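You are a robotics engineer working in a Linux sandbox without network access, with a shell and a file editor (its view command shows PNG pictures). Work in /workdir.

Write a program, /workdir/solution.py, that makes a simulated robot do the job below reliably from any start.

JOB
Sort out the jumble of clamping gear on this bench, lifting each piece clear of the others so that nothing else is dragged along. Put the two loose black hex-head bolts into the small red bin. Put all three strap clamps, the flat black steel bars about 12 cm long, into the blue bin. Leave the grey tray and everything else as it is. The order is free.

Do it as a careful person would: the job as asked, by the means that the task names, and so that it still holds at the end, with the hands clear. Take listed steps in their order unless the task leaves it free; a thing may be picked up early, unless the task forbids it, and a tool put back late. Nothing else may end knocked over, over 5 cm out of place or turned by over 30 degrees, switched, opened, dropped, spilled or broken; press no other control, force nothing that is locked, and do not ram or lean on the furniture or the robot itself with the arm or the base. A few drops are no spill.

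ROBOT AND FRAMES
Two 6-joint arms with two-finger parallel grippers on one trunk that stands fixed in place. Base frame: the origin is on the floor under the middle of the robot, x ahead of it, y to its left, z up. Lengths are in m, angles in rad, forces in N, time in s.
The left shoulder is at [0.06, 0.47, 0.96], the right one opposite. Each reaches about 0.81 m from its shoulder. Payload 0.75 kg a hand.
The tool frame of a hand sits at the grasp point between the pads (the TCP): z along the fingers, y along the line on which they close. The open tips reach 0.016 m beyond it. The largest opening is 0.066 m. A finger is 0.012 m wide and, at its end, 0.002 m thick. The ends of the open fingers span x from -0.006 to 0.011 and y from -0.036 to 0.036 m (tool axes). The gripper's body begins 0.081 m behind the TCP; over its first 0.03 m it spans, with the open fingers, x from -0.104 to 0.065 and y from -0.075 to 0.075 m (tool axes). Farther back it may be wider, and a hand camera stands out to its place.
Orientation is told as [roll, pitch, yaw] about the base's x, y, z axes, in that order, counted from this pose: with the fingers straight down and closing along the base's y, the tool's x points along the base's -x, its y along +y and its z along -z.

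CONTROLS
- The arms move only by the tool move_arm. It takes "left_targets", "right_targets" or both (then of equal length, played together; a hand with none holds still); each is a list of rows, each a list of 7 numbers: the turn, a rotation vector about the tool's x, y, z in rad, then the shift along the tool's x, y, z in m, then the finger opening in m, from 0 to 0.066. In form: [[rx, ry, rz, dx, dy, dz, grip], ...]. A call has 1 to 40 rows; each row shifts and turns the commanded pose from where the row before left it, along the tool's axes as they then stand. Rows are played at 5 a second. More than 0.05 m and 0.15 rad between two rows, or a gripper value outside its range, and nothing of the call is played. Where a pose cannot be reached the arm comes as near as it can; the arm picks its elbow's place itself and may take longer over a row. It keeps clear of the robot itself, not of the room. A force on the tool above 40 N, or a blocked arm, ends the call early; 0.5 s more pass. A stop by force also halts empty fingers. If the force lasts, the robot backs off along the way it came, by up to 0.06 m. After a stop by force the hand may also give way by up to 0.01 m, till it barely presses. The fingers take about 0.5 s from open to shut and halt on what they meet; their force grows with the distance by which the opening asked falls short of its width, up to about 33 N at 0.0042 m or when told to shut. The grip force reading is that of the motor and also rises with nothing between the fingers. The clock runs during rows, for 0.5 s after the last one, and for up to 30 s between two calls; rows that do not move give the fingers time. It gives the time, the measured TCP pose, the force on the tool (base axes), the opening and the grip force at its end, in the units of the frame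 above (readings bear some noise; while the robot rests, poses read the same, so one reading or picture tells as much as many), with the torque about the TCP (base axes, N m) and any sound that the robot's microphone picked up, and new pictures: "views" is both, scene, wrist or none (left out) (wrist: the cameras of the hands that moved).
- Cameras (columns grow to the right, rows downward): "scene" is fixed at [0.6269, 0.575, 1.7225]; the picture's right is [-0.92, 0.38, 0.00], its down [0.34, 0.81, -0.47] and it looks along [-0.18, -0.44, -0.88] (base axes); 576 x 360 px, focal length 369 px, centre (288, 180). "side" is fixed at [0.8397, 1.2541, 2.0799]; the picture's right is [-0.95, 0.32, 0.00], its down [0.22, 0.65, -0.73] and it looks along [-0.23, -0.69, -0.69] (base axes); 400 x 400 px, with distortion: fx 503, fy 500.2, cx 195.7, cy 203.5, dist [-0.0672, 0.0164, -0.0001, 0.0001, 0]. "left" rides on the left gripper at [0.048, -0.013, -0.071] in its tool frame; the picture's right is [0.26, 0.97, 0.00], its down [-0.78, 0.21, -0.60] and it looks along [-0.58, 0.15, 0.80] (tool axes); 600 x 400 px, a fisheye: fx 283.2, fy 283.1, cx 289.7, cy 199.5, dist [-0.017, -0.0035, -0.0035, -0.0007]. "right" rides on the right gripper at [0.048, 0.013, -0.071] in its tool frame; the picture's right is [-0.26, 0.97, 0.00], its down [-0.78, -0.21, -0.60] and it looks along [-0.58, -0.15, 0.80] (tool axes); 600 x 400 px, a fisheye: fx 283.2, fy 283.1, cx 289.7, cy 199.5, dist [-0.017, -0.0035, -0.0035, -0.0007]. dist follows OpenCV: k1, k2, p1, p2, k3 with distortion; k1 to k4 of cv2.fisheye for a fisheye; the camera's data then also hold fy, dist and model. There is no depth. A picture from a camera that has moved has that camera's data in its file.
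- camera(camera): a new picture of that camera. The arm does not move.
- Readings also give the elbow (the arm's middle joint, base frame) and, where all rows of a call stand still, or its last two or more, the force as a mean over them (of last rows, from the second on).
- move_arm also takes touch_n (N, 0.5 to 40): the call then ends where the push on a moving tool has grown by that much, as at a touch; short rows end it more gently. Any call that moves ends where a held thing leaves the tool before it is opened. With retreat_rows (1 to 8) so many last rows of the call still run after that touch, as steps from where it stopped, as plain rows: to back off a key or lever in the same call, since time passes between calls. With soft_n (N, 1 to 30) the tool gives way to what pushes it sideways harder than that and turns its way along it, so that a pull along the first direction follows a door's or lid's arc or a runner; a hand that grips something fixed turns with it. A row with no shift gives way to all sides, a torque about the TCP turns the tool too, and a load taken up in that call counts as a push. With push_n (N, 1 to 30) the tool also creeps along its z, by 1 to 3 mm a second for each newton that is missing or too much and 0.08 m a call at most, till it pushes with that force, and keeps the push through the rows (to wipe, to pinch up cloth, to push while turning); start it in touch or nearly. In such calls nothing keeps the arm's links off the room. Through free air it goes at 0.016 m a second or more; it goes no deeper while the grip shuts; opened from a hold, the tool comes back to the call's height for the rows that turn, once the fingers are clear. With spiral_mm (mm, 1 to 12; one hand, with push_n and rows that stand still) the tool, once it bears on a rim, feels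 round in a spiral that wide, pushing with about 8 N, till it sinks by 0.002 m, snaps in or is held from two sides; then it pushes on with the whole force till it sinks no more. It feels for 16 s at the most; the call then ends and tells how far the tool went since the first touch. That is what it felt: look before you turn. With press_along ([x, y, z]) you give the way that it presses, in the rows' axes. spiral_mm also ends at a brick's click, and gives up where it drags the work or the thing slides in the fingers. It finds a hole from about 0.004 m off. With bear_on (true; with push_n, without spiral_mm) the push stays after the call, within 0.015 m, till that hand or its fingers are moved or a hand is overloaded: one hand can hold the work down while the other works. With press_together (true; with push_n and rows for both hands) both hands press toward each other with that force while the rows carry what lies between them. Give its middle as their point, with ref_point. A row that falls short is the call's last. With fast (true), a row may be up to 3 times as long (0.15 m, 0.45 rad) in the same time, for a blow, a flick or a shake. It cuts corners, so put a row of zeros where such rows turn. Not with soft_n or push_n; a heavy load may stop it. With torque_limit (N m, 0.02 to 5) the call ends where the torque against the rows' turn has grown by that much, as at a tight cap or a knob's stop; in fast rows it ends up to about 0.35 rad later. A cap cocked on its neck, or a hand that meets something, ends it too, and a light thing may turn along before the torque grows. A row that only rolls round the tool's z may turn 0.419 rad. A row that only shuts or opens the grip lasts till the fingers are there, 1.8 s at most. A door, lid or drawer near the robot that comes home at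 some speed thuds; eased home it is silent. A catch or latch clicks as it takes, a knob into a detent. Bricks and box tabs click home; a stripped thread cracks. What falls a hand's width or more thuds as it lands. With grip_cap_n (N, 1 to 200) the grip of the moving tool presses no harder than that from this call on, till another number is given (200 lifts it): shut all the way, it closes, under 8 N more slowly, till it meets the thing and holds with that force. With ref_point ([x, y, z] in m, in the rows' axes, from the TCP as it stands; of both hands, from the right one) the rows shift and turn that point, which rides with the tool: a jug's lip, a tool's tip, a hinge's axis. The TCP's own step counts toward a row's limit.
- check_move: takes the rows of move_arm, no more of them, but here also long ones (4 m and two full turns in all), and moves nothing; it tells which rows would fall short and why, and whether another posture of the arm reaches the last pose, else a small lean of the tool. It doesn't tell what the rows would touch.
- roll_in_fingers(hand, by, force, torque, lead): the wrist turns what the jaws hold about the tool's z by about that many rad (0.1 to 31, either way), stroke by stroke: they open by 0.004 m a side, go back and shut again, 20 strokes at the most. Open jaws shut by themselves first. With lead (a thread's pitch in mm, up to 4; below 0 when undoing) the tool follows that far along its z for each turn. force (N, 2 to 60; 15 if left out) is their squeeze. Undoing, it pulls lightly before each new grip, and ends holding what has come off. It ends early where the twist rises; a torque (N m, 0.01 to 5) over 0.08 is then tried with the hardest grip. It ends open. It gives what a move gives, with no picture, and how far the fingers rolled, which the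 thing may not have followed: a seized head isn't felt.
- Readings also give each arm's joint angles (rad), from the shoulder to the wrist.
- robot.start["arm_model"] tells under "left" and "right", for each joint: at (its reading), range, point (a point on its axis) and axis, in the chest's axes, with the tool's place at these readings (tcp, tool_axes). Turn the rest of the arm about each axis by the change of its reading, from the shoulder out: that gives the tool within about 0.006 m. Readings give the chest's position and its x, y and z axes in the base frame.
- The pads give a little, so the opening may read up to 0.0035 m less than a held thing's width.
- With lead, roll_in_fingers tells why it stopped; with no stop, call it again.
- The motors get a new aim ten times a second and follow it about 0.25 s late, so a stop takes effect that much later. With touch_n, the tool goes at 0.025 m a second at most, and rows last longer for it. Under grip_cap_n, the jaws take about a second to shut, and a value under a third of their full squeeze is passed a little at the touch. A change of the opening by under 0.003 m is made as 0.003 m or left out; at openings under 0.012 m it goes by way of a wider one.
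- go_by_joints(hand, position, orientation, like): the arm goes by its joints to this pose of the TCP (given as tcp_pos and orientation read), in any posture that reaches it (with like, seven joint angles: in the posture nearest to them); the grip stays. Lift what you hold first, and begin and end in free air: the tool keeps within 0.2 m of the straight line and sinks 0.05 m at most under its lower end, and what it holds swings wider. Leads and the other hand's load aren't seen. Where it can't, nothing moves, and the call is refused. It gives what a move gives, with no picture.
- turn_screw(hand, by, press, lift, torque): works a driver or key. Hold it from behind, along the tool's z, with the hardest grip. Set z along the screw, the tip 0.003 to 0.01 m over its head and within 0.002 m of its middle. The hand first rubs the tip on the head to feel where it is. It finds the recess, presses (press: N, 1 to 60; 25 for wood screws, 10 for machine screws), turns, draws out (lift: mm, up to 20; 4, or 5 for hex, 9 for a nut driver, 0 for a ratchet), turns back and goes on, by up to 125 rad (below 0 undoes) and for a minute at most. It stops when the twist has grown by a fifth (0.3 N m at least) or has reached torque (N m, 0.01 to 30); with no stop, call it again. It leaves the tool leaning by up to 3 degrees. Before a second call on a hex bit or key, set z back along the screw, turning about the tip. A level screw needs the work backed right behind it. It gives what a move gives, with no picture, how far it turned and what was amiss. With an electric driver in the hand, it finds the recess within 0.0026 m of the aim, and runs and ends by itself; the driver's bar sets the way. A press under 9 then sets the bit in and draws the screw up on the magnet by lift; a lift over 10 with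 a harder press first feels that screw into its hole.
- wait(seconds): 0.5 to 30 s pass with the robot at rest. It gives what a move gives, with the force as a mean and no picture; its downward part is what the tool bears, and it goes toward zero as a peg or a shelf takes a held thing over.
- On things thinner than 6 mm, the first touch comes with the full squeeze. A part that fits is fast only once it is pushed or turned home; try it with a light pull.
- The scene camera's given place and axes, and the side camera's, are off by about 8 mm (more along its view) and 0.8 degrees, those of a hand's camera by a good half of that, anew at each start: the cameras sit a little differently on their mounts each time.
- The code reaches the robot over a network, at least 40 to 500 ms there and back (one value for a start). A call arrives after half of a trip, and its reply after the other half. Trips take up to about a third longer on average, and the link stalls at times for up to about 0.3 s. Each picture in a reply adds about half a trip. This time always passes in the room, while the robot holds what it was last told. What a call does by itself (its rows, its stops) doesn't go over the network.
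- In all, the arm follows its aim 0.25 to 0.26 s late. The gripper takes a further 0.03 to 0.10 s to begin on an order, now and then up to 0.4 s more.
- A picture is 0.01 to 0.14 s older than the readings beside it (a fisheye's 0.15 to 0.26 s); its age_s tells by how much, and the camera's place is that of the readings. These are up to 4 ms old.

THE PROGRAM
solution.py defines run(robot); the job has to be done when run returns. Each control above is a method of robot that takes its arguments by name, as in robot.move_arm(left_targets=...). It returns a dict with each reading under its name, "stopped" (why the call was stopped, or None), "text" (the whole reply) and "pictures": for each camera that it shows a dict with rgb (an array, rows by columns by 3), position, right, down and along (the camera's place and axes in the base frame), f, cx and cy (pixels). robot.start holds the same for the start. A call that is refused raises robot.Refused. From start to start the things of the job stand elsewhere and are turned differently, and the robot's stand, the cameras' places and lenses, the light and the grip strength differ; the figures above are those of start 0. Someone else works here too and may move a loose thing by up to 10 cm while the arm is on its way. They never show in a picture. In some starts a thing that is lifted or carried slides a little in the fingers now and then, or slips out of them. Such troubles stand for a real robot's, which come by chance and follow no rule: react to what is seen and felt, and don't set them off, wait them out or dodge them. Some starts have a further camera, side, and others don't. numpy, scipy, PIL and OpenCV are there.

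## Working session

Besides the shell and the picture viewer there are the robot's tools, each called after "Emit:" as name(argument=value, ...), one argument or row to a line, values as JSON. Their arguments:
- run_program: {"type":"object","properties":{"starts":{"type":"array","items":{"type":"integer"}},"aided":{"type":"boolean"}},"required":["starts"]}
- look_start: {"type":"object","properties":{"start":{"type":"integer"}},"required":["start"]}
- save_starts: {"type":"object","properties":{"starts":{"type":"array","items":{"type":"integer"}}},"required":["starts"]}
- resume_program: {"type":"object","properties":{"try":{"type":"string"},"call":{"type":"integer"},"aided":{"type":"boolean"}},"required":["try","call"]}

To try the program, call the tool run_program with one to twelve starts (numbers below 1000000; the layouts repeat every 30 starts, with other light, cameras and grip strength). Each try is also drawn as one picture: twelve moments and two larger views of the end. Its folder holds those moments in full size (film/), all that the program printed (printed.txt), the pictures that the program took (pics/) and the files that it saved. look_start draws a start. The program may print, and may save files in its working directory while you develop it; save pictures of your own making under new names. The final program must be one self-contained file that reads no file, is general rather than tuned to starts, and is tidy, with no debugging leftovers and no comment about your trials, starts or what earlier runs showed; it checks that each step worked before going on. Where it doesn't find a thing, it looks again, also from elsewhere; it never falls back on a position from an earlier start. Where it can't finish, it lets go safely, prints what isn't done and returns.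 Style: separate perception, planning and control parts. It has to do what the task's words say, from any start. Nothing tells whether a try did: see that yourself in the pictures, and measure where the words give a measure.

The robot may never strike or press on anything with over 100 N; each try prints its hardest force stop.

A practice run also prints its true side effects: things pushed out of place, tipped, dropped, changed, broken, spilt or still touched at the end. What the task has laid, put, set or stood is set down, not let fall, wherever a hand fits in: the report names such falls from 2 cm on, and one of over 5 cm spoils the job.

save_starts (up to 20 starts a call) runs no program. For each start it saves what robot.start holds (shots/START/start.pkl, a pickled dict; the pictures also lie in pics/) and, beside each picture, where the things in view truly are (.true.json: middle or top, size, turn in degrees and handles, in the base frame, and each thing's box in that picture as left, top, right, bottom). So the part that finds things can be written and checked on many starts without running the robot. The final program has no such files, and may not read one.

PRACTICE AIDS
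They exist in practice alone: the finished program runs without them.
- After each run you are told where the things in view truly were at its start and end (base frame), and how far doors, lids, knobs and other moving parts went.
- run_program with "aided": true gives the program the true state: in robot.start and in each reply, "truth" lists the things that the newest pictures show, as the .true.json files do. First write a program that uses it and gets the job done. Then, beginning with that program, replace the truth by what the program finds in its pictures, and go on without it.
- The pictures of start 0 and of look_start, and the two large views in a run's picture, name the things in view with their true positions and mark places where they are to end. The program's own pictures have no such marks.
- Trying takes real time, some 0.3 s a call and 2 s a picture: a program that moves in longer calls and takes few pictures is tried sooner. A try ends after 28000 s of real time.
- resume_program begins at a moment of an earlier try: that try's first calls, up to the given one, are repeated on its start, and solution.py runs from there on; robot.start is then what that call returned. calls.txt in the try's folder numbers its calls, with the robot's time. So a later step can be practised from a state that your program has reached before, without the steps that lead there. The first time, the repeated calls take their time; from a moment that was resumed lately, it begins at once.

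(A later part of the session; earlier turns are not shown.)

```bash
cd /workdir && cat src/0*.py src/10_geometry.py src/20_models.py
```

```text
"""Sorts strap clamps and bolts from a tray into their bins."""
import copy
import itertools

import cv2
import numpy as np
from scipy.ndimage import minimum_filter1d
from scipy.spatial import ConvexHull
from scipy.spatial.transform import Rotation
# --------------------------------------------------------------------------------------
# Geometry
# --------------------------------------------------------------------------------------

UP = np.array([0.0, 0.0, 1.0])
FINGERS_DOWN = np.diag([-1.0, 1.0, -1.0])
OVERHEAD, PIECE, CONTAINER = range(3)  # ranks of things, as they cover each other from above


def unit(v):
    return v / (np.linalg.norm(v, axis=-1, keepdims=True) + 1e-12)


def turn(vectors):
    vectors = np.asarray(vectors, float)
    return Rotation.from_rotvec(vectors.reshape(-1, 3)).as_matrix().reshape(vectors.shape + (3,))


def about(axis, angles):
    """Turns about the x, y or z axis, given by its number."""
    axes, i, j = np.zeros(np.shape(angles) + (3, 3)), (axis + 1) % 3, (axis + 2) % 3
    axes[..., axis, axis] = 1.0
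    axes[..., i, i] = axes[..., j, j] = np.cos(angles)
    axes[..., j, i], axes[..., i, j] = np.sin(angles), -np.sin(angles)
    return axes


def turn_vector(matrix):
    return Rotation.from_matrix(matrix).as_rotvec()


def make_pose(position=(0.0, 0.0, 0.0), axes=np.eye(3)):
    """A 4 x 4 pose, or a stack of them."""
    position = np.asarray(position, float)
    pose = np.zeros(np.broadcast_shapes(position.shape[:-1], np.shape(axes)[:-2]) + (4, 4))
    pose[..., :3, :3], pose[..., :3, 3], pose[..., 3, 3] = axes, position, 1.0
    return pose


def inverse(pose):
    return np.linalg.inv(pose)


def carry(pose, points):
    """Points of a frame, told in the frame in which its pose (or stack of poses) is given."""
    return points @ np.swapaxes(pose[..., :3, :3], -1, -2) + pose[..., None, :3, 3]


def nudged(pose, twist):
    """The pose shifted by twist[:3] and turned about its own origin by twist[3:]."""
    twist = np.asarray(twist, float)
    return make_pose(pose[..., :3, 3] + twist[..., :3], turn(twist[..., 3:]) @ pose[..., :3, :3])


def shifted(pose, shift):
    return make_pose(pose[..., :3, 3] + shift, pose[..., :3, :3])


def twist_between(a, b):
    return np.r_[b[:3, 3] - a[:3, 3], turn_vector(b[:3, :3] @ a[:3, :3].T)]


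def gap_between(a, b):
    """Distance and angle from one pose to another."""
    twist = twist_between(a, b)
    return np.linalg.norm(twist[:3]), np.linalg.norm(twist[3:])


def box(xs, ys, zs):
    return np.array(list(itertools.product(xs, ys, zs)), float)


class Solid:
    """A convex body."""

    def __init__(self, corners):
        self.corners = np.asarray(corners, float)
        self.hull = ConvexHull(self.corners)
        planes = np.unique(self.hull.equations.round(6), axis=0)
        self.normals, self.offsets = planes[:, :3], planes[:, 3]

    def distance(self, points):
        """How far points lie outside at least; below zero inside."""
        return (self.normals @ points.T + self.offsets[:, None]).max(0)

    def hides(self, eye, points, grown=0.0):
        """Whether the body lies between the eye and each of the points."""
        height = self.normals @ eye + self.offsets - grown
        slope = (points - eye) @ self.normals.T
        cross = -height / np.where(np.abs(slope) < 1e-9, 1e-9, slope)
        enter = np.where(slope <= -1e-9, cross, 0.0).max(-1)
        leave = np.where(slope > -1e-9, cross, 1.0).min(-1)
        return np.maximum(enter, 0.0) < np.minimum(leave, 1.0)

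    def edges(self):
        """Each edge's two ends and the normals of its two faces."""
        hull = self.hull
        for i, others in enumerate(hull.neighbors):
            for k, j in enumerate(others):
                n, m = hull.equations[i, :3], hull.equations[j, :3]
                if j > i and n @ m < 0.9999:
                    a, b = self.corners[np.delete(hull.simplices[i], k)]
                    yield a, b, n, m


class Shape:
    """Convex solids, with points along the edges by which the shape is seen.

    An edge with the same normal for both faces is a line drawn on that face.
    tint names the measure of colour that is higher on the shape than around it, if any is.
    core holds points well inside its outline, and lies the attitudes in which it can rest.
    A hand has to stay out of the shape's bulk, and likes to keep its margin from it.
    """

    def __init__(self, solids, spacing, tint=None, edges=None):
        self.solids, self.tint = [Solid(s) for s in solids], tint
        if edges is None:
            edges = [edge for solid in self.solids for edge in solid.edges()]
        rows = []
        for a, b, n, m in edges:
            a, b = np.asarray(a, float), np.asarray(b, float)
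            if np.cross(n, m) @ (b - a) < 0:
                n, m = m, n
            count = max(1, round(np.linalg.norm(b - a) / spacing))
            rows += [[a + (b - a) * (i + 0.5) / count, unit(b - a), n, m] for i in range(count)]
        self.points, self.tangents, *self.faces = np.array(rows, float).transpose(1, 0, 2)
        likeness = (self.faces[0] * self.faces[1]).sum(1)
        self.sharp = (likeness < 0.4) | (likeness > 0.9999)
        self.lengthwise = np.abs(self.tangents[:, 0]) > 0.8
        self.corners = np.vstack([solid.corners for solid in self.solids] or [self.points])
        self.low, self.high = self.corners.min(0), self.corners.max(0)
        self.envelope, self.radius = Solid(self.corners), np.abs(self.corners[:, 0]).max()
        self.polarity, self.play = np.ones(len(self.points)), 0.0005
        self.bulk, self.margin = self, 0.008
        self.lies, self.core = np.eye(4)[None], self.corners
        self.rank, self.step, self.yaw_range = OVERHEAD, 0.03, (0, 2 * np.pi)

    def distance(self, points, most):
        """How far points lie outside the shape, up to `most`."""
        near = np.abs(points - (self.low + self.high) / 2) < (self.high - self.low) / 2 + most
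        near = near[..., 0] & near[..., 1] & near[..., 2]
        distances, close = np.full(near.shape, most), points[near]
        distances[near] = np.min([solid.distance(close) for solid in self.solids], 0, initial=most)
        return distances
# --------------------------------------------------------------------------------------
# Shapes of the things and of the hand
# --------------------------------------------------------------------------------------

BENCH_TOP = 0.776
WALL = 0.0034  # from a bin's outline to its inner face
LIP = 0.0038  # how far its rim stands out
FLOOR = 0.0035
FULL_OPENING = 0.066


def prism(profile, ys):
    """The corners of a profile in the x-z plane, drawn out along y."""
    return [(x, y, z) for x, z in profile for y in ys]


def ring(radius, count, phase=0.0):
    angles = phase + np.arange(count) * 2 * np.pi / count
    return radius * np.c_[np.cos(angles), np.sin(angles)]


def rectangle(half_x, half_y):
    """Each side's two ends and its outward normal, at height zero."""
    corners = np.array([(1, -1, 0), (1, 1, 0), (-1, 1, 0), (-1, -1, 0)]) * [half_x, half_y, 0]
    return [(a, b, unit(a + b)) for a, b in zip(corners, np.roll(corners, -1, 0))]


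def bin_shape(length, width, height, tint):
    """An open box, with its origin under the middle of its floor."""
    x, y, top = length / 2, width / 2, height * UP
    solids, edges = [box((-x + WALL, x - WALL), (-y + WALL, y - WALL), (-0.002, 0.001))], []
    for (a, b, out), (c, d, _), (e, f, _) in zip(
            *(rectangle(x - inset, y - inset) for inset in (-LIP, WALL, 0.001))):
        solids.append([c, d, e, f] + [corner + top for corner in (a, b, c, d)])
        back = unit(a - b)
        edges += [(a + top, b + top, UP, out), (c + top, d + top, UP, UP), (e, f, out, -UP),
                  (e, e + top, out, back), (c + FLOOR * UP, d + FLOOR * UP, -out, -out)]
    shape = Shape(solids, length / 22, tint, edges)
    shape.half, shape.height = np.array([x, y]), height
    shape.rank, shape.step, shape.yaw_range = CONTAINER, 0.008 + length / 20, (0, np.pi)
    shape.core = box((-0.88, 0.88), (-0.85, 0.85), (0.15, 0.9)) * (x, y, height)
    return shape


def beam_shape():
    """A tapping arm's white beam, along x, with its origin on the bench under its free end."""
    def column(*levels):
        return [(x - 0.6, y, z) for radius, z in levels for x, y in ring(radius, 12)]

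    def body(part):
        return [(x, side * y, z) for x, y, top in part for side in (-1, 1) for z in (0.249, top)]

    stations = [(-0.646, 0.012, 0.364), (-0.633, 0.033, 0.364), (-0.612, 0.046, 0.364),
                (-0.535, 0.046, 0.398), (-0.17, 0.046, 0.398), (-0.135, 0.043, 0.372),
                (-0.04, 0.04, 0.372), (-0.014, 0.028, 0.372), (-0.003, 0.01, 0.372)]
    solids = [body(stations[:6]), body(stations[5:]), column((0.07, 0.0), (0.07, 0.012)),
              column((0.041, 0.012), (0.028, 0.09)), column((0.021, 0.09), (0.021, 0.215))]
    edges = [(a, b, n, m) for corners in solids for a, b, n, m in Solid(corners).edges()
             if not (a[0] == b[0] == stations[5][0] or 0 < a[2] == b[2] < 0.24)]
    face = np.array([0.0, -1.0, 0.0])
    screen = prism([(-0.536, 0.293), (-0.332, 0.293), (-0.332, 0.396), (-0.536, 0.396)], [-0.048])
    edges += [(a, b, face, face) for a, b in zip(screen, np.roll(screen, -1, 0))]
    shape = Shape(solids, 0.02, "light", edges)
    shape.polarity, shape.play = np.digitize(shape.points[:, 2], (0.09, 0.24)) - 1, 0.002
    shape.core = box(np.linspace(-0.61, -0.05, 9), [0.0], [0.275])
    shape.yaw_range = (0.5 * np.pi, 1.5 * np.pi)  # its column stands at the back
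    keep_out = [(x * 1.01 + 0.004, side * (y + 0.003), z)
                for x, y, _ in stations for side in (-1, 1) for z in (0.242, 0.8)]
    shape.bulk, shape.margin = Shape([column((0.05, 0.0), (0.04, 0.24)), keep_out], 0.1), 0.03
    return shape


def piece_shape(solids, spacing, attitudes):
    shape = Shape(solids, spacing, "steel")
    heights = FLOOR - 0.0005 - (attitudes[:, 2] @ shape.corners.T).min(1)
    shape.rank, shape.step = PIECE, spacing + 0.002
    shape.lies = make_pose(np.outer(heights, UP), attitudes)
    return shape


def clamp_shape():
    """A strap clamp standing on its straight edge, nose along x, about its centre of mass."""
    profile = np.array([(-0.062, 0.0), (0.062, 0.0), (0.062, 0.0222), (0.0335, 0.0338),
                        (-0.0195, 0.0396), (-0.062, 0.034)]) - (-0.0025, 0.0175)
    attitudes = about(0, np.array([0.0, 0.5, -0.5]) * np.pi)
    shape = piece_shape([prism(profile, (-0.0091, 0.0091))], 0.005, attitudes)
    shape.core = box(np.linspace(-0.05, 0.055, 4), [0.0], (-0.009, 0.006))
    shape.waist, shape.heavy = box([0.0], (-0.01, 0.01), (-0.0175, 0.0203)), True
    return shape


def bolt_shape():
    """A hex-head bolt pointing along x, about its centre of mass."""
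    head = [(x, y, z) for x in (-0.023, -0.013) for y, z in ring(0.0134, 6)]
    shank = [(x, y, z) for x in (-0.0135, 0.037) for y, z in ring(0.0075, 10)]
    shape = piece_shape([head, shank], 0.004, about(1, np.array([0.08, -np.pi / 2])))
    shape.core = np.vstack([box(np.linspace(-0.008, 0.032, 4), [0], [0]), box([-0.018], (-0.008, 0.008), [0])])
    shape.waist, shape.heavy = box((-0.027, 0.037), (-0.0075, 0.0075), (-0.005, 0.005)), False
    return shape


def finger_shape(opening):
    """Both fingers in the tool's frame, as the hand's camera sees them."""
    solids, edges = [], []
    for side in (-1, 1):
        def at(*points):
            return (np.array(points) * 1e-3 + (0, opening / 2, 0)) * (1, side, 1)

        tip_top, tip_low, tip_back = (8.3, 0.1, 15.7), (-1.2, -0.3, 14.8), (7.8, 1.6, 17.1)
        knee, knee_back, heel = (18.4, 6.1, -38.6), (19, 24.8, -38), (-24.5, 6.2, -49.9)
        window = (2, 1.7, -2.2)
        face = (0, -side, -0.1)
        edges += [(*at(tip_top, tip_low), face, (0, 0, 1)),
                  (*at(tip_low, heel), face, (-1, 0, 0.3)),
                  (*at(tip_back, knee_back), (1, 0, 0), (0, side, 0.4)),
                  (*at(tip_top, knee), face, face),
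                  (*at(window, (10.6, 6.1, -45.5)), face, face),
                  (*at(window, (-17.2, 6.9, -56.3)), face, face)]
        shoulder = [(19, -39), (27, -47), (28, -55), (24, -62), (-28, -62), (-26, -50)]
        solids += [at(tip_top, tip_low, tip_back, knee, knee_back, heel, (-24, 28, -50)),
                   at(*prism(shoulder, (6, 31))),
                   at(*box((-28, 23), (7, 40), (-62, -90)))]
    return Shape(solids, 0.003, "dark", edges)


def hand_shape():
    """The rail, both cameras and the wrist, in the tool's frame."""
    spare_camera = [(-0.04, -0.115), (-0.102, -0.095), (-0.112, -0.117), (-0.075, -0.135), (-0.04, -0.13)]
    return Shape([box((-0.04, 0.02), (-0.06, 0.06), (-0.081, -0.125)),
                  prism(spare_camera, (-0.022, 0.022)),
                  prism([(0.039, -0.077), (0.055, -0.066), (0.065, -0.081), (0.049, -0.093)], (-0.024, 0.024)),
                  box((-0.03, 0.03), (-0.035, 0.035), (-0.125, -0.225))], 0.011)


HAND, FINGER = hand_shape(), Shape([solid.corners for solid in finger_shape(0.0).solids[3:]], 0.009)
BEAM, CLAMP, BOLT = beam_shape(), clamp_shape(), bolt_shape()
TRAY = bin_shape(0.252, 0.182, 0.035, "grey")
RED_BIN = bin_shape(0.132, 0.102, 0.060, "red")
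BLUE_BIN = bin_shape(0.212, 0.157, 0.072, "blue")
```

```bash
cd /workdir && cat src/30_view.py src/35_search.py src/40_estimate.py
```

```text
# --------------------------------------------------------------------------------------
# Perception: pictures and edges
# --------------------------------------------------------------------------------------

DIRECTIONS = 12
FISHEYE_RADIUS = 298
END_ON = 0.94  # an edge that points at the eye more than this tells nothing


def sample(image, pixels):
    """The image's values at an array of (column, row) places."""
    flat = np.clip(pixels.reshape(-1, 2), -1e4, 1e4).astype(np.float32)
    padded = np.concatenate([flat, np.zeros((1024 - len(flat) % 1024, 2), np.float32)])
    values = cv2.remap(image, padded.reshape(-1, 1024, 2), None, cv2.INTER_LINEAR,
                       borderMode=cv2.BORDER_REPLICATE)
    values = values.reshape(len(padded), *image.shape[2:])[:len(flat)]
    return values.reshape(pixels.shape[:-1] + image.shape[2:])


def colour_layers(rgb):
    """Brightness, blueness and redness as logarithms, so that contrast ignores exposure."""
    r, g, b = cv2.split(cv2.GaussianBlur(np.asarray(rgb, np.float32), (0, 0), 0.7) + 12)
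    colour = np.dstack([np.log(2 * b / (r + g)), np.log(2 * r / (g + b))]) * 0.7
    return np.dstack([np.log((r + g + b) / 3), cv2.GaussianBlur(colour, (0, 0), 0.7)])


def tints_of(layers):
    """Measures of colour by which things stand out. Black steel is dark, or brown where lit."""
    brightness, blueness, redness = cv2.split(layers)
    coolness = cv2.GaussianBlur(blueness - redness, (0, 0), 1.2)
    return {"light": brightness, "dark": -brightness, "blue": 1.4 * blueness, "red": 1.4 * redness,
            "cool": coolness, "steel": -brightness - 5 * np.minimum(np.abs(coolness + 0.27), 0.38)}


def grain_of(layers, area):
    """For each pixel, the slope of the layers that mere noise gives."""
    level = np.exp(cv2.blur(layers[..., 0], (5, 5)))
    slopes = cv2.blur(np.gradient(layers, axis=1), (1, 3))
    return np.percentile((np.linalg.norm(slopes, axis=2) * level)[area], 35) / level


def edge_distances(layers, grain, blur):
    """For each direction, how many pixels it is to an edge whose normal lies that way."""
    smooth = cv2.GaussianBlur(layers, (0, 0), blur)
    dx, dy = (cv2.Sobel(smooth, cv2.CV_32F, i, 1 - i) / 8 for i in (1, 0))
    strongest, gain = (dx ** 2 + dy ** 2).argmax(2)[..., None], 100 / np.maximum(grain, 0.01)
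    dx, dy = (np.take_along_axis(d, strongest, 2)[..., 0] * gain for d in (dx, dy))
    edges = cv2.Canny(dx.astype(np.int16), dy.astype(np.int16), 130, 300, L2gradient=True) > 0
    way, maps = np.arctan2(dy, dx) / np.pi * DIRECTIONS, []
    for k in range(DIRECTIONS):
        off = np.abs((way - k + DIRECTIONS / 2) % DIRECTIONS - DIRECTIONS / 2)
        blank = ~(edges & (off < 1.1))
        maps.append(cv2.distanceTransform(blank.astype(np.uint8), cv2.DIST_L2, 3))
    return np.minimum(maps, 100.0)


class View:
    """One picture and its lens. Points are given in the camera's frame."""

    def __init__(self, picture):
        self.rgb = np.asarray(picture["rgb"], np.uint8)
        axes = np.array([picture["right"], picture["down"], picture["along"]], float).T
        self.given_pose = make_pose(picture["position"], Rotation.from_matrix(axes).as_matrix())
        self.pose = self.given_pose
        self.focal = np.array([picture["f"], picture.get("fy", picture["f"])])
        self.centre = np.array([picture["cx"], picture["cy"]])
        self.fisheye = picture.get("model") == "fisheye"
        self.dist = np.asarray(picture.get("dist", np.zeros(5)), float)
        rows, columns = self.rgb.shape[:2]
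        self.grid = np.dstack(np.meshgrid(np.arange(columns), np.arange(rows)))
        self.lens_area = np.zeros((rows, columns), bool)
        self.lens_area[3:-3, 3:-3] = True
        if self.fisheye:
            self.lens_area &= np.linalg.norm(self.grid - self.centre, axis=2) < FISHEYE_RADIUS
        self.clear = self.lens_area
        self.layers = colour_layers(self.rgb)
        self.grain = grain_of(self.layers, self.lens_area)
        self.edge_distances = edge_distances(self.layers, self.grain, 0.9 if self.fisheye else 0.4)
        self.tints = tints_of(self.layers)

    def pixels(self, points):
        k = self.dist
        if self.fisheye:
            off_axis = np.hypot(points[..., :1], points[..., 1:2]) + 1e-12
            angle = np.minimum(np.arctan2(off_axis, points[..., 2:]), 1.4)
            s = angle ** 2
            bent = angle * (1 + s * (k[0] + s * (k[1] + s * (k[2] + s * k[3]))))
            return points[..., :2] * (bent / off_axis) * self.focal + self.centre
        plane = points[..., :2] / np.maximum(points[..., 2:], 1e-3)
        s = np.minimum((plane ** 2).sum(-1, keepdims=True), 1.0)
        return plane * (1 + s * (k[0] + s * (k[1] + s * k[4]))) * self.focal + self.centre

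    def cells(self, pixels):
        rows, columns = self.clear.shape
        return (np.clip(pixels[..., 1] + 0.5, 0, rows - 1).astype(int),
                np.clip(pixels[..., 0] + 0.5, 0, columns - 1).astype(int))

    def shows(self, pixels):
        return self.clear[self.cells(pixels)]

    def cover(self, solids, pose, margin=0):
        """The pixels that solids cover, their pose being given in the camera's frame."""
        mask = np.zeros(self.clear.shape, np.uint8)
        steps = np.linspace(0, 1, 8, endpoint=False)[:, None]
        for solid in solids:
            faces = carry(pose, solid.corners)[solid.hull.simplices][:, :, None]
            rims = self.pixels(faces + (np.roll(faces, -1, 1) - faces) * steps)
            for rim in np.clip(rims, -3000, 3000).round().astype(np.int32):
                cv2.fillPoly(mask, [rim.reshape(-1, 2)], 1)
        disc = cv2.getStructuringElement(cv2.MORPH_ELLIPSE, (2 * margin + 1,) * 2)
        return cv2.dilate(mask, disc) > 0

    def without(self, things):
        """The same view with the pixels of some things left out."""
        view = copy.copy(self)
        for thing in things:
            pose = inverse(self.pose) @ thing.pose
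            view.clear = view.clear & ~self.cover(thing.shape.solids, pose, 2)
        return view

    def lines(self, points, tangents):
        """The pixels of edge points, and the edges' normals there."""
        pixels = self.pixels(points)
        return pixels, unit(self.pixels(points + 1e-3 * tangents) - pixels)[..., ::-1] * (-1, 1)

    def edge_gaps(self, pixels, normals):
        """How far it is from each pixel to an edge with that normal, and whether it is in view."""
        way = np.round(np.arctan2(normals[..., 1], normals[..., 0]) / np.pi * DIRECTIONS)
        cells = self.cells(pixels)
        return self.edge_distances[(way.astype(int) % DIRECTIONS, *cells)], self.clear[cells]


class Outline:
    """The edge points of a shape that a view shows, given what stands in the way."""

    def __init__(self, view, shape, pose, others=()):
        self.view, self.tint, self.play = view, shape.tint, shape.play
        eye = view.pose[:3, 3]
        sight = unit(shape.points - carry(inverse(pose), eye[None]))
        slants = [(face * sight).sum(1) for face in shape.faces]
        first, second = slants[0] < 0, slants[1] < 0
        border = first != second
        kept = border | (shape.sharp & (np.maximum(*slants) < -0.12))
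        kept &= np.abs((shape.tangents * sight).sum(1)) < END_ON
        points, facing = carry(pose, shape.points), kept.sum()
        kept &= view.shows(view.pixels(carry(inverse(view.pose), points)))
        for other, at, grown in [(shape, pose, -7e-4)] + [(o.shape, o.pose, 1e-3) for o in others]:
            index = np.flatnonzero(kept)
            local = carry(inverse(at), np.vstack([eye, points[index]]))
            for solid in other.solids:
                kept[index[solid.hides(local[0], local[1:], grown)]] = False
        self.points, self.border, self.lengthwise = points[kept], border[kept], shape.lengthwise[kept]
        self.tinted = self.border & (shape.polarity[kept] > 0)
        self.share_in_view = kept.sum() / max(facing, 1)
        self.tangents = shape.tangents[kept] @ pose[:3, :3].T
        outward = (shape.faces[0] + shape.faces[1])[kept] @ pose[:3, :3].T
        across = unit(np.cross(self.tangents, self.points - eye))
        self.across = across * np.where((across * outward).sum(1, keepdims=True) < 0, -1, 1)

    def match(self, reach):
        """Pairs each point with an edge of the picture some `reach` pixels from it at most."""
        view = self.view
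        to_camera = inverse(view.pose)
        here, ahead, beside = (view.pixels(carry(to_camera, self.points + 1e-4 * step))
                               for step in (0.0, self.tangents, self.across))
        along = unit(ahead - here)
        normal = along[:, ::-1] * [1, -1]
        scale = ((beside - here) * normal).sum(1) / 1e-4
        normal *= np.sign(scale)[:, None]
        self.pixels, self.normal, self.scale = here, normal, np.abs(scale) + 1e-9

        steps = np.arange(-int(2.5 * reach) - 3, int(2.5 * reach) + 4)
        places = (here[:, None, None] + normal[:, None, None] * steps[:, None, None]
                  + along[:, None, None] * np.array([-1.5, 0, 1.5])[:, None])
        profile = sample(view.layers, places).mean(2)
        strength = np.linalg.norm(profile[:, :-2] - profile[:, 2:], axis=2) / 2
        left, mid, right = strength[:, :-2], strength[:, 1:-1], strength[:, 2:]
        faint = np.maximum(sample(view.grain, here)[:, None] * 3, 0.012)
        peak = (mid >= left) & (mid > right) & (mid > faint)
        quality = peak * mid / (mid + 0.04)
        if self.tint in view.tints:
            tint = sample(view.tints[self.tint], places).mean(2)
            expected = tint[:, 1:-3] - tint[:, 3:-1] > 0.5 * mid
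            quality *= np.where(expected | ~self.tinted[:, None], 1.0, 0.3)
        offsets = steps[2:-2] + peak * 0.5 * (right - left) / np.maximum(2 * mid - left - right, 1e-9)
        best = np.arange(len(here)), (quality * np.exp(-0.5 * (offsets / reach) ** 2)).argmax(1)
        self.offsets, self.quality = offsets[best], quality[best]
        self.weights = (self.quality / (1 + (self.offsets / reach) ** 2) ** 2
                        / ((0.8 * reach / self.scale) ** 2 + 0.001 ** 2))
        return self

    def equations(self, origin):
        """How each point crosses its edge as the shape is nudged about origin."""
        return np.hstack([self.across, np.cross(self.points - origin, self.across)])

    def hits(self):
        """For each point, from 0 to 1, how well the picture bears it out."""
        near = np.exp(-0.5 * (self.offsets / (0.9 + self.play * self.scale)) ** 2)
        return near * np.minimum(self.quality / 0.45, 1.0)


def support(outlines, unseen):
    """From 0 to 1, how well pictures bear a shape out. Its sides and its ends count alike."""
    hits, lengthwise, border = np.hstack([(o.hits(), o.lengthwise, o.border) for o in outlines])
    weights = np.array([lengthwise, 1 - lengthwise]) * (0.4 + 0.6 * border)
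    return np.mean((weights @ hits + 3 * unseen) / (weights.sum(1) + 3))


def fit_pose(views, shape, pose, spread, others=(), reaches=(5, 3, 2, 1.5, 1.5)):
    """Pulls one shape onto the pictures' edges; spread is its doubt in the six ways to move."""
    start = pose
    stiffness = np.diag(np.asarray(spread, float) ** -2)
    for reach in reaches:
        firmness, pull = stiffness, -stiffness @ twist_between(start, pose)
        for view in views:
            outline = Outline(view, shape, pose, others).match(reach)
            rows = outline.equations(pose[:3, 3])
            weighted = rows.T * outline.weights
            firmness = firmness + weighted @ rows
            pull += weighted @ (outline.offsets / outline.scale)
        pose = nudged(pose, np.linalg.solve(firmness, pull))
    return pose
# --------------------------------------------------------------------------------------
# Perception: searching pictures for a shape
# --------------------------------------------------------------------------------------

WORK_AREA = make_pose((0.53, 0.0, BENCH_TOP))
WORK_HALF = (0.33, 0.55)


def tint_map(view, tint, pixels_per_metre):
    """For each pixel, from 0 to 1, how well its colour suits a shape."""
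    tints = view.tints
    vivid = np.maximum(tints["blue"], tints["red"])
    if tint == "steel":
        window = np.ones((int(0.07 * pixels_per_metre) | 1,) * 2, np.uint8)
        return cv2.morphologyEx(tints[tint], cv2.MORPH_TOPHAT, window) * np.clip(6 - 10 * vivid, 0, 2.5)
    if tint == "light":
        return 0.6 + (tints[tint] - np.median(tints[tint][view.lens_area])) / 0.4 - 5 * (vivid - 0.15).clip(0)
    if tint == "grey":
        window = (int(0.25 * pixels_per_metre) | 1,) * 2
        coolness = np.where(vivid < 0.25, tints["cool"], np.median(tints["cool"]))
        measure = 0.3 + (coolness - cv2.blur(coolness, window)) / 0.06
    else:
        measure = (tints[tint] - 0.3) / 0.28
    return np.clip(measure, 0, 1)


def resting_poses(shape, spots):
    """Every way in which a shape can rest at the spots, in turns that move its ends by a step."""
    yaws = np.arange(*shape.yaw_range, shape.step / shape.radius)
    places = make_pose(spots[:, None] * (1, 1, 0) + BENCH_TOP * UP, about(2, yaws))
    poses = (places[:, :, None] @ shape.lies).reshape(-1, 4, 4)
    ends = carry(poses, np.array([shape.low, shape.high]) * (1, 0, 0))
    return poses[(np.abs(ends[..., :2] - WORK_AREA[:2, 3]) < np.add(WORK_HALF, 0.2)).all((1, 2))]


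def spots_around(pose, half, step):
    xs, ys = (np.linspace(-h, h, int(2 * h / step) + 2) for h in half)
    return carry(pose, np.dstack([*np.meshgrid(xs, ys), np.zeros((len(ys), len(xs)))]).reshape(-1, 3))


def overlaps(shape, pose, thing):
    """Whether a shape would reach into a thing. Only a piece can lie inside a container."""
    pose = inverse(thing.pose) @ pose
    if shape.rank == PIECE:
        inner = np.linspace(0, shape.corners - 0.004 * np.sign(shape.corners), 25).reshape(-1, 3)
        return thing.shape.distance(carry(pose, inner), 0.001).min() < 0
    return (shape.rank == thing.shape.rank
            and thing.shape.envelope.distance(carry(pose, shape.points)).min() < -0.015)


class Search:
    """Finds the pose at which a shape agrees best with some views, among known things."""

    def __init__(self, views, shape, near, others):
        self.shape, self.others = shape, others
        self.views = [view.without([t for t in others if t.shape.rank <= shape.rank]) for view in views]
        self.scales = [view.focal[0] / np.linalg.norm(view.pose[:3, 3] - near) for view in views]
        self.tints = [tint_map(view, shape.tint, scale) for view, scale in zip(views, self.scales)]
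        self.random = np.random.default_rng(0)
        self.order = self.random.permutation(len(shape.points))

    def colour_scores(self, poses):
        points, total, count = carry(poses, self.shape.core), 0.4, 1.0
        for view, tint in zip(self.views, self.tints):
            cells = view.cells(view.pixels(carry(inverse(view.pose), points.reshape(-1, 3))))
            shown = view.clear[cells].reshape(len(poses), -1)
            total += np.clip(tint[cells].reshape(shown.shape), 0, shown).sum(1)
            count += shown.sum(1)
        return total / count

    def outline_scores(self, poses, tolerance, samples=130):
        """How near edges lie to the outlines, and how well the colour falls off across them."""
        shape, chosen = self.shape, self.order[:samples]
        points, sums = shape.points[chosen], np.zeros((4, 2 * len(poses)))
        for view, tint, scale in zip(self.views, self.tints, self.scales):
            eyes = np.einsum("ni,nij->nj", view.pose[:3, 3] - poses[:, :3, 3], poses[:, :3, :3])
            first, second = (eyes @ face[chosen].T > (face[chosen] * points).sum(1) for face in shape.faces)
            kept = (first != second) | (first & shape.sharp[chosen])
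            kept &= np.abs(unit(eyes) @ shape.tangents[chosen].T) < END_ON
            to_camera = inverse(view.pose) @ poses
            tangents = shape.tangents[chosen] @ to_camera[:, :3, :3].swapaxes(1, 2)
            pixels, normals = view.lines(carry(to_camera, points)[kept], tangents[kept])
            gaps, shown = view.edge_gaps(pixels, normals)
            width, sides = max(tolerance * scale, 1.2), ((first * 1.0 - second) * shape.polarity[chosen])[kept]
            outward, blurred = normals * sides[:, None] * (width + 1.5), cv2.blur(tint, (int(width),) * 2)
            fall = np.clip(blurred[view.cells(pixels - outward)] - blurred[view.cells(pixels + outward)], -0.5, 1)
            counts = np.where(shown, 1.0, 0.2)
            groups = (2 * np.arange(len(poses))[:, None] + shape.lengthwise[chosen])[kept]
            sums += [np.bincount(groups, values, 2 * len(poses)) for values in
                     (shown * np.exp(-0.5 * (gaps / width) ** 2), shown * fall, counts, counts * sides ** 2)]
        return (sums[:2] / (sums[2:] + 2)).reshape(2, -1, 2).mean(2)

    def distinct(self, poses, scores, count):
        """The best poses, leaving out those that are much like a better one."""
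        order = np.argsort(-scores)[:2500]
        marks, kept = carry(poses[order], np.array([self.shape.low, self.shape.high])), []
        while len(order) and len(kept) < count:
            kept.append(order[0])
            apart = np.abs(marks - marks[0]).max((1, 2)) > 1.2 * self.shape.step
            order, marks = order[apart], marks[apart]
        return poses[kept]

    def rough_scores(self, poses, tolerance, samples):
        return np.concatenate([self.outline_scores(part, tolerance, samples).sum(0) * (0.4 + self.colour_scores(part))
                               for part in np.array_split(poses, len(poses) // 3000 + 1)])

    def narrow_down(self, poses, count, tilting):
        """From poses that lie a step apart to a few that fit closely."""
        colours, step = self.colour_scores(poses), self.shape.step
        poses = poses[np.argsort(-colours)[:(colours > 0.5).sum() + 1]]
        if len(poses) > 8000:
            poses = poses[np.argsort(self.rough_scores(poses, 0.6 * step, 45))[-5000:]]
        angle = 0.8 / self.shape.radius
        scatter = np.array([1, 1, 1, angle, angle, angle] if tilting else [1, 1, 0, 0, 0, angle])
        for share, parents in ((0.6, 10 * count), (0.35, 4 * count), (0.2, 2 * count), (0.13, count), (0.1, count)):
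            best = self.distinct(poses, self.rough_scores(poses, share * step, int(110 / share)), parents)
            twists = self.random.normal(size=(len(best), 35, 6)) * scatter * 0.7 * share * step
            poses = np.concatenate([best, nudged(best[:, None], twists).reshape(-1, 4, 4)])
        return best

    def judge(self, pose):
        """How well the views bear a pose out, and the largest share of the shape that one shows."""
        outlines = [Outline(view, self.shape, pose, self.others).match(1.5) for view in self.views]
        edges, contrast = self.outline_scores(pose[None], 0.001 + self.shape.play)[:, 0]
        score = 0.5 * support(outlines, 0.3) + 0.25 * edges + 0.25 * contrast
        score *= min(0.4 + self.colour_scores(pose[None])[0], 1)
        return score, max(outline.share_in_view for outline in outlines)

    def candidates(self, spots, tilting=False):
        """Scores and poses at which the shape may rest near the spots, best first."""
        shape, found = self.shape, []
        spread = (spread_of if tilting else level_spread)(0.004, 0.06)
        reaches = (4, 2.5, 1.5) if all(view.fisheye for view in self.views) else (2.5, 2, 1.5)
        for pose in self.narrow_down(resting_poses(shape, spots), 8, tilting):
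            pose = fit_pose(self.views, shape, pose, spread, self.others, reaches)
            score, share = self.judge(pose)
            if share > 0.35 and not any(overlaps(shape, pose, other) for other in self.others):
                found.append((score, pose))
        return sorted(found, key=lambda candidate: -candidate[0])
# --------------------------------------------------------------------------------------
# Perception: one joint estimate of where cameras and things are
# --------------------------------------------------------------------------------------

def spread_of(shift, angle):
    return np.array([shift] * 3 + [angle] * 3)


def level_spread(shift, angle):
    """The doubt of a thing that rests on a level face."""
    return np.array([shift, shift, 1e-4, 1e-3, 1e-3, angle])


class Thing:
    def __init__(self, name, shape=None, pose=None):
        self.name, self.shape, self.pose, self.last_seen = name, shape, pose, None


class Estimate:
    """A Kalman filter over the poses of things and cameras, fed with edges."""

    def __init__(self, things):
        self.slots = {thing: slice(6 * i, 6 * i + 6) for i, thing in enumerate(things)}
        self.covariance = np.zeros((6 * len(things),) * 2)

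    def place(self, thing, pose, spread):
        """Sets a thing's pose anew and forgets what was known of it."""
        self.covariance[self.slots[thing]] = self.covariance[:, self.slots[thing]] = 0
        thing.pose = pose
        self.loosen(thing, spread)

    def loosen(self, thing, spread):
        self.covariance[self.slots[thing], self.slots[thing]] += np.diag(np.square(spread))

    def doubt(self, thing):
        return self.covariance[self.slots[thing], self.slots[thing]]

    def saved(self):
        return self.covariance.copy(), {thing: thing.pose for thing in self.slots}

    def restore(self, saved):
        self.covariance = saved[0].copy()
        for thing, pose in saved[1].items():
            thing.pose = pose

    def aim(self, camera, outlines):
        """Searches a camera's doubt for the pose that explains most edges."""
        view = camera.view
        points = np.vstack([o.points for o in outlines])
        tangents = np.vstack([o.tangents for o in outlines])
        random = np.random.default_rng(0)
        chosen = random.permutation(len(points))[:160]
        root = np.linalg.cholesky(self.doubt(camera))
        draws = np.vstack([np.zeros(6), 1.2 * random.normal(size=(2500, 6))])
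        for tolerance, scatter in ((5.0, 0.45), (3.5, 0.22), (2.5, 0.1), (2.0, 0.0)):
            poses = nudged(camera.pose, draws @ root.T)
            to_camera = inverse(poses @ camera.mount)
            turned = tangents[chosen] @ to_camera[:, :3, :3].swapaxes(1, 2)
            gaps, shown = view.edge_gaps(*view.lines(carry(to_camera, points[chosen]), turned))
            scores = np.where(shown, np.exp(-0.5 * (gaps / tolerance) ** 2), 0.3).mean(1)
            order = np.argsort(0.002 * (draws ** 2).sum(1) - scores)[:25]
            parents = draws[order]
            draws = np.vstack([parents, parents.repeat(30, 0) + scatter * random.normal(size=(750, 6))])
        return poses[order[0]]

    def absorb(self, camera, first_guess, things, blockers):
        """Fits the camera and the things together to one picture."""
        before = {thing: thing.pose for thing in self.slots if thing.pose is not None}
        view, size = camera.view, len(self.covariance)
        change = np.zeros(size)
        change[self.slots[camera]] = twist_between(camera.pose, first_guess)
        camera.pose = first_guess
        for reach in (4, 3, 2, 1.5, 1.5) if view.fisheye else (2.5, 1.5, 1.2, 1.2):
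            view.pose = camera.pose @ camera.mount
            firmness, pull = np.zeros((size, size)), np.zeros(size)
            for thing in things:
                outline = outline_of(view, thing, blockers).match(reach)
                rows = np.zeros((len(outline.points), size))
                rows[:, self.slots[thing]] = outline.equations(thing.pose[:3, 3])
                rows[:, self.slots[camera]] = -outline.equations(camera.pose[:3, 3])
                weighted = rows.T * outline.weights / 3
                firmness += weighted @ rows
                pull += weighted @ (outline.offsets / outline.scale)
            covariance = np.linalg.solve(np.eye(size) + self.covariance @ firmness, self.covariance)
            change = covariance @ (pull + firmness @ change)
            for thing, pose in before.items():
                thing.pose = nudged(pose, change[self.slots[thing]])
        self.covariance = (covariance + covariance.T) / 2
        view.pose = camera.pose @ camera.mount


def outline_of(view, thing, blockers):
    return Outline(view, thing.shape, thing.pose, [b for b in blockers if b is not thing])


def find_mount(view, nominal, opening):
    """Where a hand's camera truly sits on the tool, from where it shows the fingers."""
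    fingers = finger_shape(opening)
    view.pose = nominal
    outline = Outline(view, fingers, np.eye(4))
    steps = np.linspace(-0.016, 0.016, 19)
    shifts, to_camera = box(steps, steps, steps), inverse(nominal)
    points = carry(to_camera, outline.points[::3] + shifts[:, None])
    gaps, shown = view.edge_gaps(*view.lines(points, outline.tangents[::3] @ to_camera[:3, :3].T))
    scores = (np.exp(-0.5 * (gaps / 3.5) ** 2) * shown).mean(1) - 200 * (shifts ** 2).sum(1)
    fits = [fit_pose([view], fingers, make_pose(shifts[i]), spread_of(0.004, 0.006))
            for i in np.argsort(-scores)[:5]]
    pose = max(fits, key=lambda fit: Outline(view, fingers, fit).match(1.5).hits().sum())
    return inverse(pose) @ nominal
```

```bash
cd /workdir && cat src/50_scene.py src/60_arm.py
```

```text
# --------------------------------------------------------------------------------------
# Perception: the scene, kept up to date picture by picture
# --------------------------------------------------------------------------------------

FOUND_SPREADS = {OVERHEAD: level_spread(0.03, 0.05), CONTAINER: level_spread(0.03, 0.1),
                 PIECE: level_spread(0.003, 0.05)}


def levelled(pose):
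    return make_pose((*pose[:2, 3], BENCH_TOP), about(2, np.arctan2(pose[1, 0], pose[0, 0])))


def settled(shape, pose):
    """The pose in which a piece comes to rest when it is let go just above the floor."""
    lie = max(shape.lies, key=lambda lie: lie[2, :3] @ pose[2, :3])
    return levelled(pose @ inverse(lie)) @ lie


def facing(pose, other):
    """A container's pose, turned half round if that brings it nearer to another."""
    return pose @ make_pose(axes=about(2, np.pi * (pose[:3, 0] @ other[:3, 0] < 0)))


def spots_in(container, step):
    return spots_around(container.pose, container.shape.half - 0.012, step)


def lies_in(thing, container):
    if thing.pose is None or container.pose is None:
        return False
    place = (inverse(container.pose) @ thing.pose)[:3, 3]
    return bool((np.abs(place) < (*container.shape.half - WALL, container.shape.height + 0.005)).all())


class Camera(Thing):
    """A fixed camera with its newest view."""

    def __init__(self, name, picture):
        self.view, self.mount, self.spread = View(picture), np.eye(4), spread_of(0.008, 0.014)
        super().__init__(name, pose=self.view.pose)

    def take(self, picture):
        self.view = View(picture)
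        self.view.pose = self.pose @ self.mount


class HandCamera(Camera):
    """A camera that rides on a tool. Its pose is the true pose of that tool."""

    def __init__(self, side, picture, reading, width):
        super().__init__(side, picture)
        self.mount = find_mount(self.view, inverse(reading) @ self.view.pose, width)
        self.pose, self.reading, self.spread = reading, reading, spread_of(0.006, 0.05)
        self.view.pose = reading @ self.mount
        self.hide(finger_shape(width), np.eye(4))

    @property
    def offset(self):
        """The twist from the tool's reading to its true pose."""
        return twist_between(self.reading, self.pose)

    def hide(self, shape, pose):
        self.view.clear = self.view.clear & ~self.view.cover(shape.solids, inverse(self.mount) @ pose, 4)

    def advance(self, picture, reading, width, load):
        """Takes a new view, and tells how much doubt the way to it has added."""
        shift, angle = gap_between(self.reading, reading)
        travel = min(shift + 0.1 * angle, 0.3)
        self.pose, self.reading = nudged(reading, self.offset), reading
        self.take(picture)
        self.hide(finger_shape(width), np.eye(4))
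        if load:
            self.follow_load(load)
            self.hide(load.shape, load.pose)
        return spread_of(0.001 + 0.01 * travel, 0.005 + 0.06 * travel)

    def follow_load(self, load):
        """Sees how far a piece has slid or swung between the fingers."""
        view = copy.copy(self.view)
        view.pose = self.mount
        search = Search([view], load.shape, load.pose[:3, 3], [])
        scatter, twists = np.array([0.006, 0, 0.005, 0, 0.2, 0]), np.zeros((1, 6))
        for tolerance, count, share in ((0.002, 1500, 1.0), (0.001, 40, 0.3), (0.0006, 40, 0.1)):
            twists = twists.repeat(count, 0)
            twists[1:] += share * search.random.normal(size=twists[1:].shape) * (scatter > 0)
            scores = search.outline_scores(nudged(load.pose, twists * scatter), tolerance).T @ (0.8, 0.2)
            twists = twists[np.argsort(0.03 * np.linalg.norm(twists, axis=1) - scores)[:15]]
        load.pose = nudged(load.pose, twists[0] * scatter)


class Scene:
    """What is on the bench. A thing whose place is not known has no pose."""

    def __init__(self, cameras):
        self.beam, self.tray = Thing("tapping arm", BEAM), Thing("tray", TRAY)
        self.blue_bin, self.red_bin = Thing("blue bin", BLUE_BIN), Thing("red bin", RED_BIN)
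        self.clamps = [Thing("strap clamp", CLAMP) for _ in range(3)]
        self.bolts = [Thing("bolt", BOLT) for _ in range(2)]
        self.containers = [self.tray, self.blue_bin, self.red_bin]
        self.fixtures, self.pieces = [self.beam] + self.containers, self.clamps + self.bolts
        self.cameras, self.recent = cameras, []
        self.estimate = Estimate(cameras + self.fixtures + self.pieces)
        for camera in cameras:
            self.estimate.loosen(camera, camera.spread)

    def known(self, but=None):
        return [t for t in self.fixtures + self.pieces if t.pose is not None and t is not but]

    def place(self, thing, pose):
        thing.last_seen = thing.last_seen if thing.pose is None else thing.pose
        self.estimate.place(thing, pose, FOUND_SPREADS[thing.shape.rank])

    def move(self, thing, pose):
        """Notes a change on the bench, which the earlier views do not show."""
        self.recent = []
        if thing in self.containers:
            for piece in self.pieces:
                if lies_in(piece, thing):
                    self.place(piece, None if pose is None else pose @ inverse(thing.pose) @ piece.pose)
        self.place(thing, pose)

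    def register(self, camera, things):
        """Sets a camera and some things right by the camera's newest view."""
        camera.view.pose = camera.pose @ camera.mount
        outlines = {thing: outline_of(camera.view, thing, self.known()) for thing in things}
        if sum(len(outline.points) for outline in outlines.values()) >= 20:
            guess = self.estimate.aim(camera, outlines.values())
            shown = [thing for thing in things if len(outlines[thing].points)]
            self.estimate.absorb(camera, guess, shown, self.known())

    def register_afresh(self, saved):
        """Sets all cameras right by the large things, beginning from an earlier estimate."""
        poses = [thing.pose for thing in self.fixtures]
        self.estimate.restore(saved)
        for thing, pose in zip(self.fixtures, poses):
            self.place(thing, pose)
        for camera in self.cameras:
            self.register(camera, self.known())
        for camera in self.cameras:
            camera.view.pose = camera.pose @ camera.mount

    def find_fixtures(self):
        """Looks for the large things in the newest views of all cameras."""
        saved, self.recent = self.estimate.saved(), [camera.view for camera in self.cameras]
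        for thing in self.containers:
            if thing.pose is None:
                thing.pose = self.vote(thing.shape)
                self.register_afresh(saved)
        for thing in [self.beam] + self.fixtures:
            centre, half = (WORK_AREA, WORK_HALF) if thing.pose is None else (thing.pose, (0.1, 0.1))
            search = Search(self.recent, thing.shape, centre[:3, 3], self.known(thing))
            found = search.candidates(spots_around(centre, half, thing.shape.step))
            found.append((0.38 if thing.pose is None else search.judge(thing.pose)[0], thing.pose))
            score, thing.pose = max(found, key=lambda candidate: candidate[0])
            self.dbg += [score]
        self.register_afresh(saved)

    def vote(self, shape):
        """The pose on which views agree best, although their cameras are not yet set right."""
        spots = spots_around(WORK_AREA, WORK_HALF, shape.step)
        loose = [self.estimate.doubt(camera)[3, 3] > 0.02 ** 2 for camera in self.cameras]
        lists = [Search([camera.view], shape, WORK_AREA[:3, 3], self.known()).candidates(spots, tilting)
                 for camera, tilting in zip(self.cameras, loose)]

        def alike(a, b):
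            twist = twist_between(a, b)
            return np.linalg.norm(twist[:3]) < 0.06 and (twist[5] + 0.25) % np.pi < 0.5

        def votes(pose):
            return sum(max((score ** 4 for score, other in found if alike(pose, other)), default=0)
                       for found in lists)

        tallies = [(votes(pose) + score ** 4 * (0.1 if tilting else 0.5), pose)
                   for tilting, found in zip(loose, lists) for score, pose in found]
        tally, pose = max(tallies, key=lambda entry: entry[0], default=(0, None))
        self.dbg = getattr(self, "dbg", []) + [tally ** 0.25]
        return levelled(pose) if tally ** 0.25 > 0.55 else None

    def see(self, camera):
        """Takes in the newest view of a hand's camera, and follows what has been moved."""
        saved = self.estimate.saved()
        self.register(camera, self.known())
        doubted = [thing for thing in self.known(self.beam) if self.support(thing, camera.view) < 0.55]
        if doubted:
            self.estimate.restore(saved)
            doubted += [piece for piece in self.pieces for thing in doubted
                        if thing in self.containers and lies_in(piece, thing)]
            self.register(camera, [thing for thing in self.known() if thing not in doubted])
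            for thing in self.known():
                if thing in doubted and thing.pose is not None:
                    self.trace(thing, camera)
        self.recent = self.recent[-4:] + [camera.view]

    def support(self, thing, view):
        """How well a view bears a thing out; fully, if it shows too little of it to tell."""
        outline = outline_of(view, thing, self.known())
        distance = np.linalg.norm(view.pose[:3, 3] - thing.pose[:3, 3])
        if outline.share_in_view < 0.25 or distance > (0.3 if thing in self.pieces else 0.45):
            return 1.0
        return support([outline.match(1.5)], 0.65)

    def trace(self, thing, camera):
        """Looks for a thing around the place where a view fails to show it."""
        view, shape = camera.view, thing.shape
        if self.support(thing, view) < 0.55:
            search = Search([view], shape, thing.pose[:3, 3], self.known(thing))
            spots = spots_around(levelled(thing.pose), (0.12, 0.12), shape.step)
            for container in self.containers:
                if shape.rank == PIECE and lies_in(thing, container):
                    spots = spots_in(container, shape.step)
            score, pose = (search.candidates(spots, shape.rank == CONTAINER) + [(0, None)])[0]
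            if score > max(search.judge(thing.pose)[0] + 0.1, 0.55):
                self.move(thing, pose if shape.rank == PIECE else facing(levelled(pose), thing.pose))
            elif self.support(thing, view) < 0.38:
                self.move(thing, None)
        if thing.pose is not None:
            self.register(camera, [thing])

    def find_pieces(self, camera, spots, least, tilting=False):
        """Looks for the missing pieces in the recent views, taking the clearest first."""
        while missing := {piece.shape: piece for piece in self.pieces if piece.pose is None}:
            found = [(*candidate, piece) for shape, piece in missing.items() for candidate in
                     Search(self.recent[::-1], shape, spots.mean(0), self.known()).candidates(spots, tilting)]
            score, pose, piece = max(found, key=lambda entry: entry[0], default=(0, None, None))
            self.dbg = getattr(self, "dbg", []) + [score]
            if score < least:
                break
            self.place(piece, pose)
            self.trace(piece, camera)
# --------------------------------------------------------------------------------------
# Planning: what an arm reaches
# --------------------------------------------------------------------------------------

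SWIVEL, UPPER, ELBOW = range(3)
STRETCHED = 0.8  # elbow bend under which the joints' friction reads as a large force


class ArmModel:
    """Joints in order: swivel, upper arm, elbow, forearm roll, wrist bend, tool roll.

    Upper arm and elbow lower the tool as they grow. offset is the twist that leads from
    the tool's pose by the joints to its true pose.
    """

    def __init__(self, start, side):
        model = start["arm_model"][side]
        shoulder, elbow, wrist = np.array(model["point"])[[1, 3, 5]]
        self.shoulder, self.offset = shoulder + start["chest position"], np.zeros(6)
        self.upper, self.fore, self.hand = (
            np.linalg.norm(v) for v in (elbow - shoulder, wrist - elbow, model["tcp"] - wrist))
        ahead = np.cross(model["axis"][1], UP)
        crank = np.arctan2((elbow - shoulder) @ ahead, (elbow - shoulder) @ UP) - model["at"][1]
        self.limits = np.delete(np.array(model["range"]), 2, axis=0)
        self.limits[UPPER] = 0.2, self.limits[UPPER, 1] + crank  # chucks hang behind the shoulders
        self.limits[ELBOW] = 0.2, self.limits[ELBOW, 1] - crank
        self.limits[4, 0] = 0.2  # a straight wrist would make both rolls swing

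    def joints(self, poses):
        """The joint angles for tool poses, with the elbow up. Out of reach, it is straight."""
        poses = nudged(poses, -self.offset)
        wrist = poses[..., :3, 3] - self.hand * poses[..., :3, 2] - self.shoulder
        cosine = ((wrist ** 2).sum(-1) - self.upper ** 2 - self.fore ** 2) / (2 * self.upper * self.fore)
        elbow = np.arccos(np.clip(cosine, -1, 1))
        upper = (np.arctan2(np.hypot(wrist[..., 0], wrist[..., 1]), wrist[..., 2])
                 - np.arctan2(self.fore * np.sin(elbow), self.upper + self.fore * np.cos(elbow)))
        return self.with_wrist(np.arctan2(wrist[..., 1], wrist[..., 0]), upper, elbow, poses[..., :3, :3])

    @staticmethod
    def with_wrist(swivel, upper, elbow, axes):
        r = about(1, -upper - elbow) @ about(2, -swivel) @ axes
        return np.stack([swivel, upper, elbow, np.arctan2(r[..., 1, 2], r[..., 0, 2]),
                         np.arccos(np.clip(r[..., 2, 2], -1, 1)),
                         np.arctan2(r[..., 2, 1], -r[..., 2, 0])], -1)

    @staticmethod
    def tool_axes(joints):
        swivel, upper, elbow, roll, bend, twist = np.moveaxis(joints, -1, 0)
        return (about(2, swivel) @ about(1, upper + elbow)
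                @ about(2, roll) @ about(1, bend) @ about(2, twist))

    def tool_pose(self, joints):
        swivel, upper, elbow = np.moveaxis(joints, -1, 0)[:3]
        links = self.upper * about(1, upper) + self.fore * about(1, upper + elbow)
        axes = self.tool_axes(joints)
        position = self.shoulder + (about(2, swivel) @ links + self.hand * axes)[..., 2]
        return nudged(make_pose(position, axes), self.offset)

    def leeway(self, joints):
        """The angle that is left to the nearest end of a joint's range."""
        return np.minimum(joints - self.limits[:, 0], self.limits[:, 1] - joints).min(-1)

    def strain(self, joints):
        """A cost for postures near the ends of the arm's reach; infinite beyond them."""
        leeway = self.leeway(joints)
        stretch = np.maximum(STRETCHED + 0.05 - joints[..., ELBOW], 0)
        return np.where(leeway > 0, np.maximum(1 - leeway / 0.2, 0) ** 2 + 3 * stretch ** 2, np.inf)

    def hand_in_plane(self, joints):
        """From the wrist to the tool in the arm's plane, as a complex number: up, and outward."""
        axes = about(2, -joints[..., SWIVEL]) @ self.tool_axes(joints)
        return self.hand * (axes[..., 2, 2] + 1j * axes[..., 0, 2])

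    def leaning(self, joints, upper, elbow, lean):
        swivel = joints[..., SWIVEL]
        axes = about(2, swivel) @ about(1, lean) @ about(2, -swivel) @ self.tool_axes(joints)
        return self.with_wrist(swivel, upper, elbow, axes)

    def with_upper_arm(self, joints, least):
        """The same tool position with the upper arm's angle kept above least; the hand leans for it."""
        upper, elbow, hand = joints[..., UPPER], joints[..., ELBOW], self.hand_in_plane(joints)
        held = np.maximum(upper, least)
        span = (self.upper * (np.exp(1j * upper) - np.exp(1j * held))
                + self.fore * np.exp(1j * (upper + elbow)) + hand)
        cosine = (self.fore ** 2 + abs(span) ** 2 - abs(hand) ** 2) / (2 * self.fore * abs(span))
        slope = np.angle(span) % (2 * np.pi) - np.arccos(np.clip(cosine, -1, 1))
        lean = np.angle((span - self.fore * np.exp(1j * slope)) / hand)
        return np.where((held > upper)[..., None], self.leaning(joints, held, slope - held, lean), joints)

    def raised(self, joints, heights):
        """The tool lifted by the elbow. Where that would come too straight, the hand leans out."""
        upper, elbow, hand = joints[..., UPPER], joints[..., ELBOW], self.hand_in_plane(joints)
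        wanted = np.cos(upper + elbow) + heights / self.fore
        slope = np.maximum(np.arccos(np.clip(wanted, -1, 1)), upper + np.minimum(elbow, 0.47))
        rest = (wanted - np.cos(slope)) * self.fore
        lean = np.arccos(np.clip((hand.real + rest) / abs(hand), -1, 1)) - np.angle(hand) % (2 * np.pi)
        return self.leaning(joints, upper, slope - upper, lean * (rest > 1e-6))

    def stepped(self, path):
        """A path on which a stretched arm moves its upper arm and elbow in turn, rising first.

        Moved against each other there, their friction would add up to a stop on force.
        """
        steps = np.diff(path, axis=0)
        opposed = ((steps[:, UPPER] * steps[:, ELBOW] < -1e-6)
                   & (np.minimum(path[1:, ELBOW], path[:-1, ELBOW]) < STRETCHED))
        parts, first = [path[:1]], 0
        while first < len(steps):
            last = first + 1
            while (opposed[first] and last < len(steps) and opposed[last]
                   and abs(path[last + 1, ELBOW] - path[first, ELBOW]) < 0.17):
                last += 1
            if opposed[first]:
                middle = (path[first] + path[last]) / 2
                top = np.minimum(path[first], path[last])
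                parts.append([self.with_wrist(middle[SWIVEL], top[UPPER], top[ELBOW], self.tool_axes(middle))])
            parts.append(path[last:last + 1])
            first = last
        return np.concatenate(parts)
```

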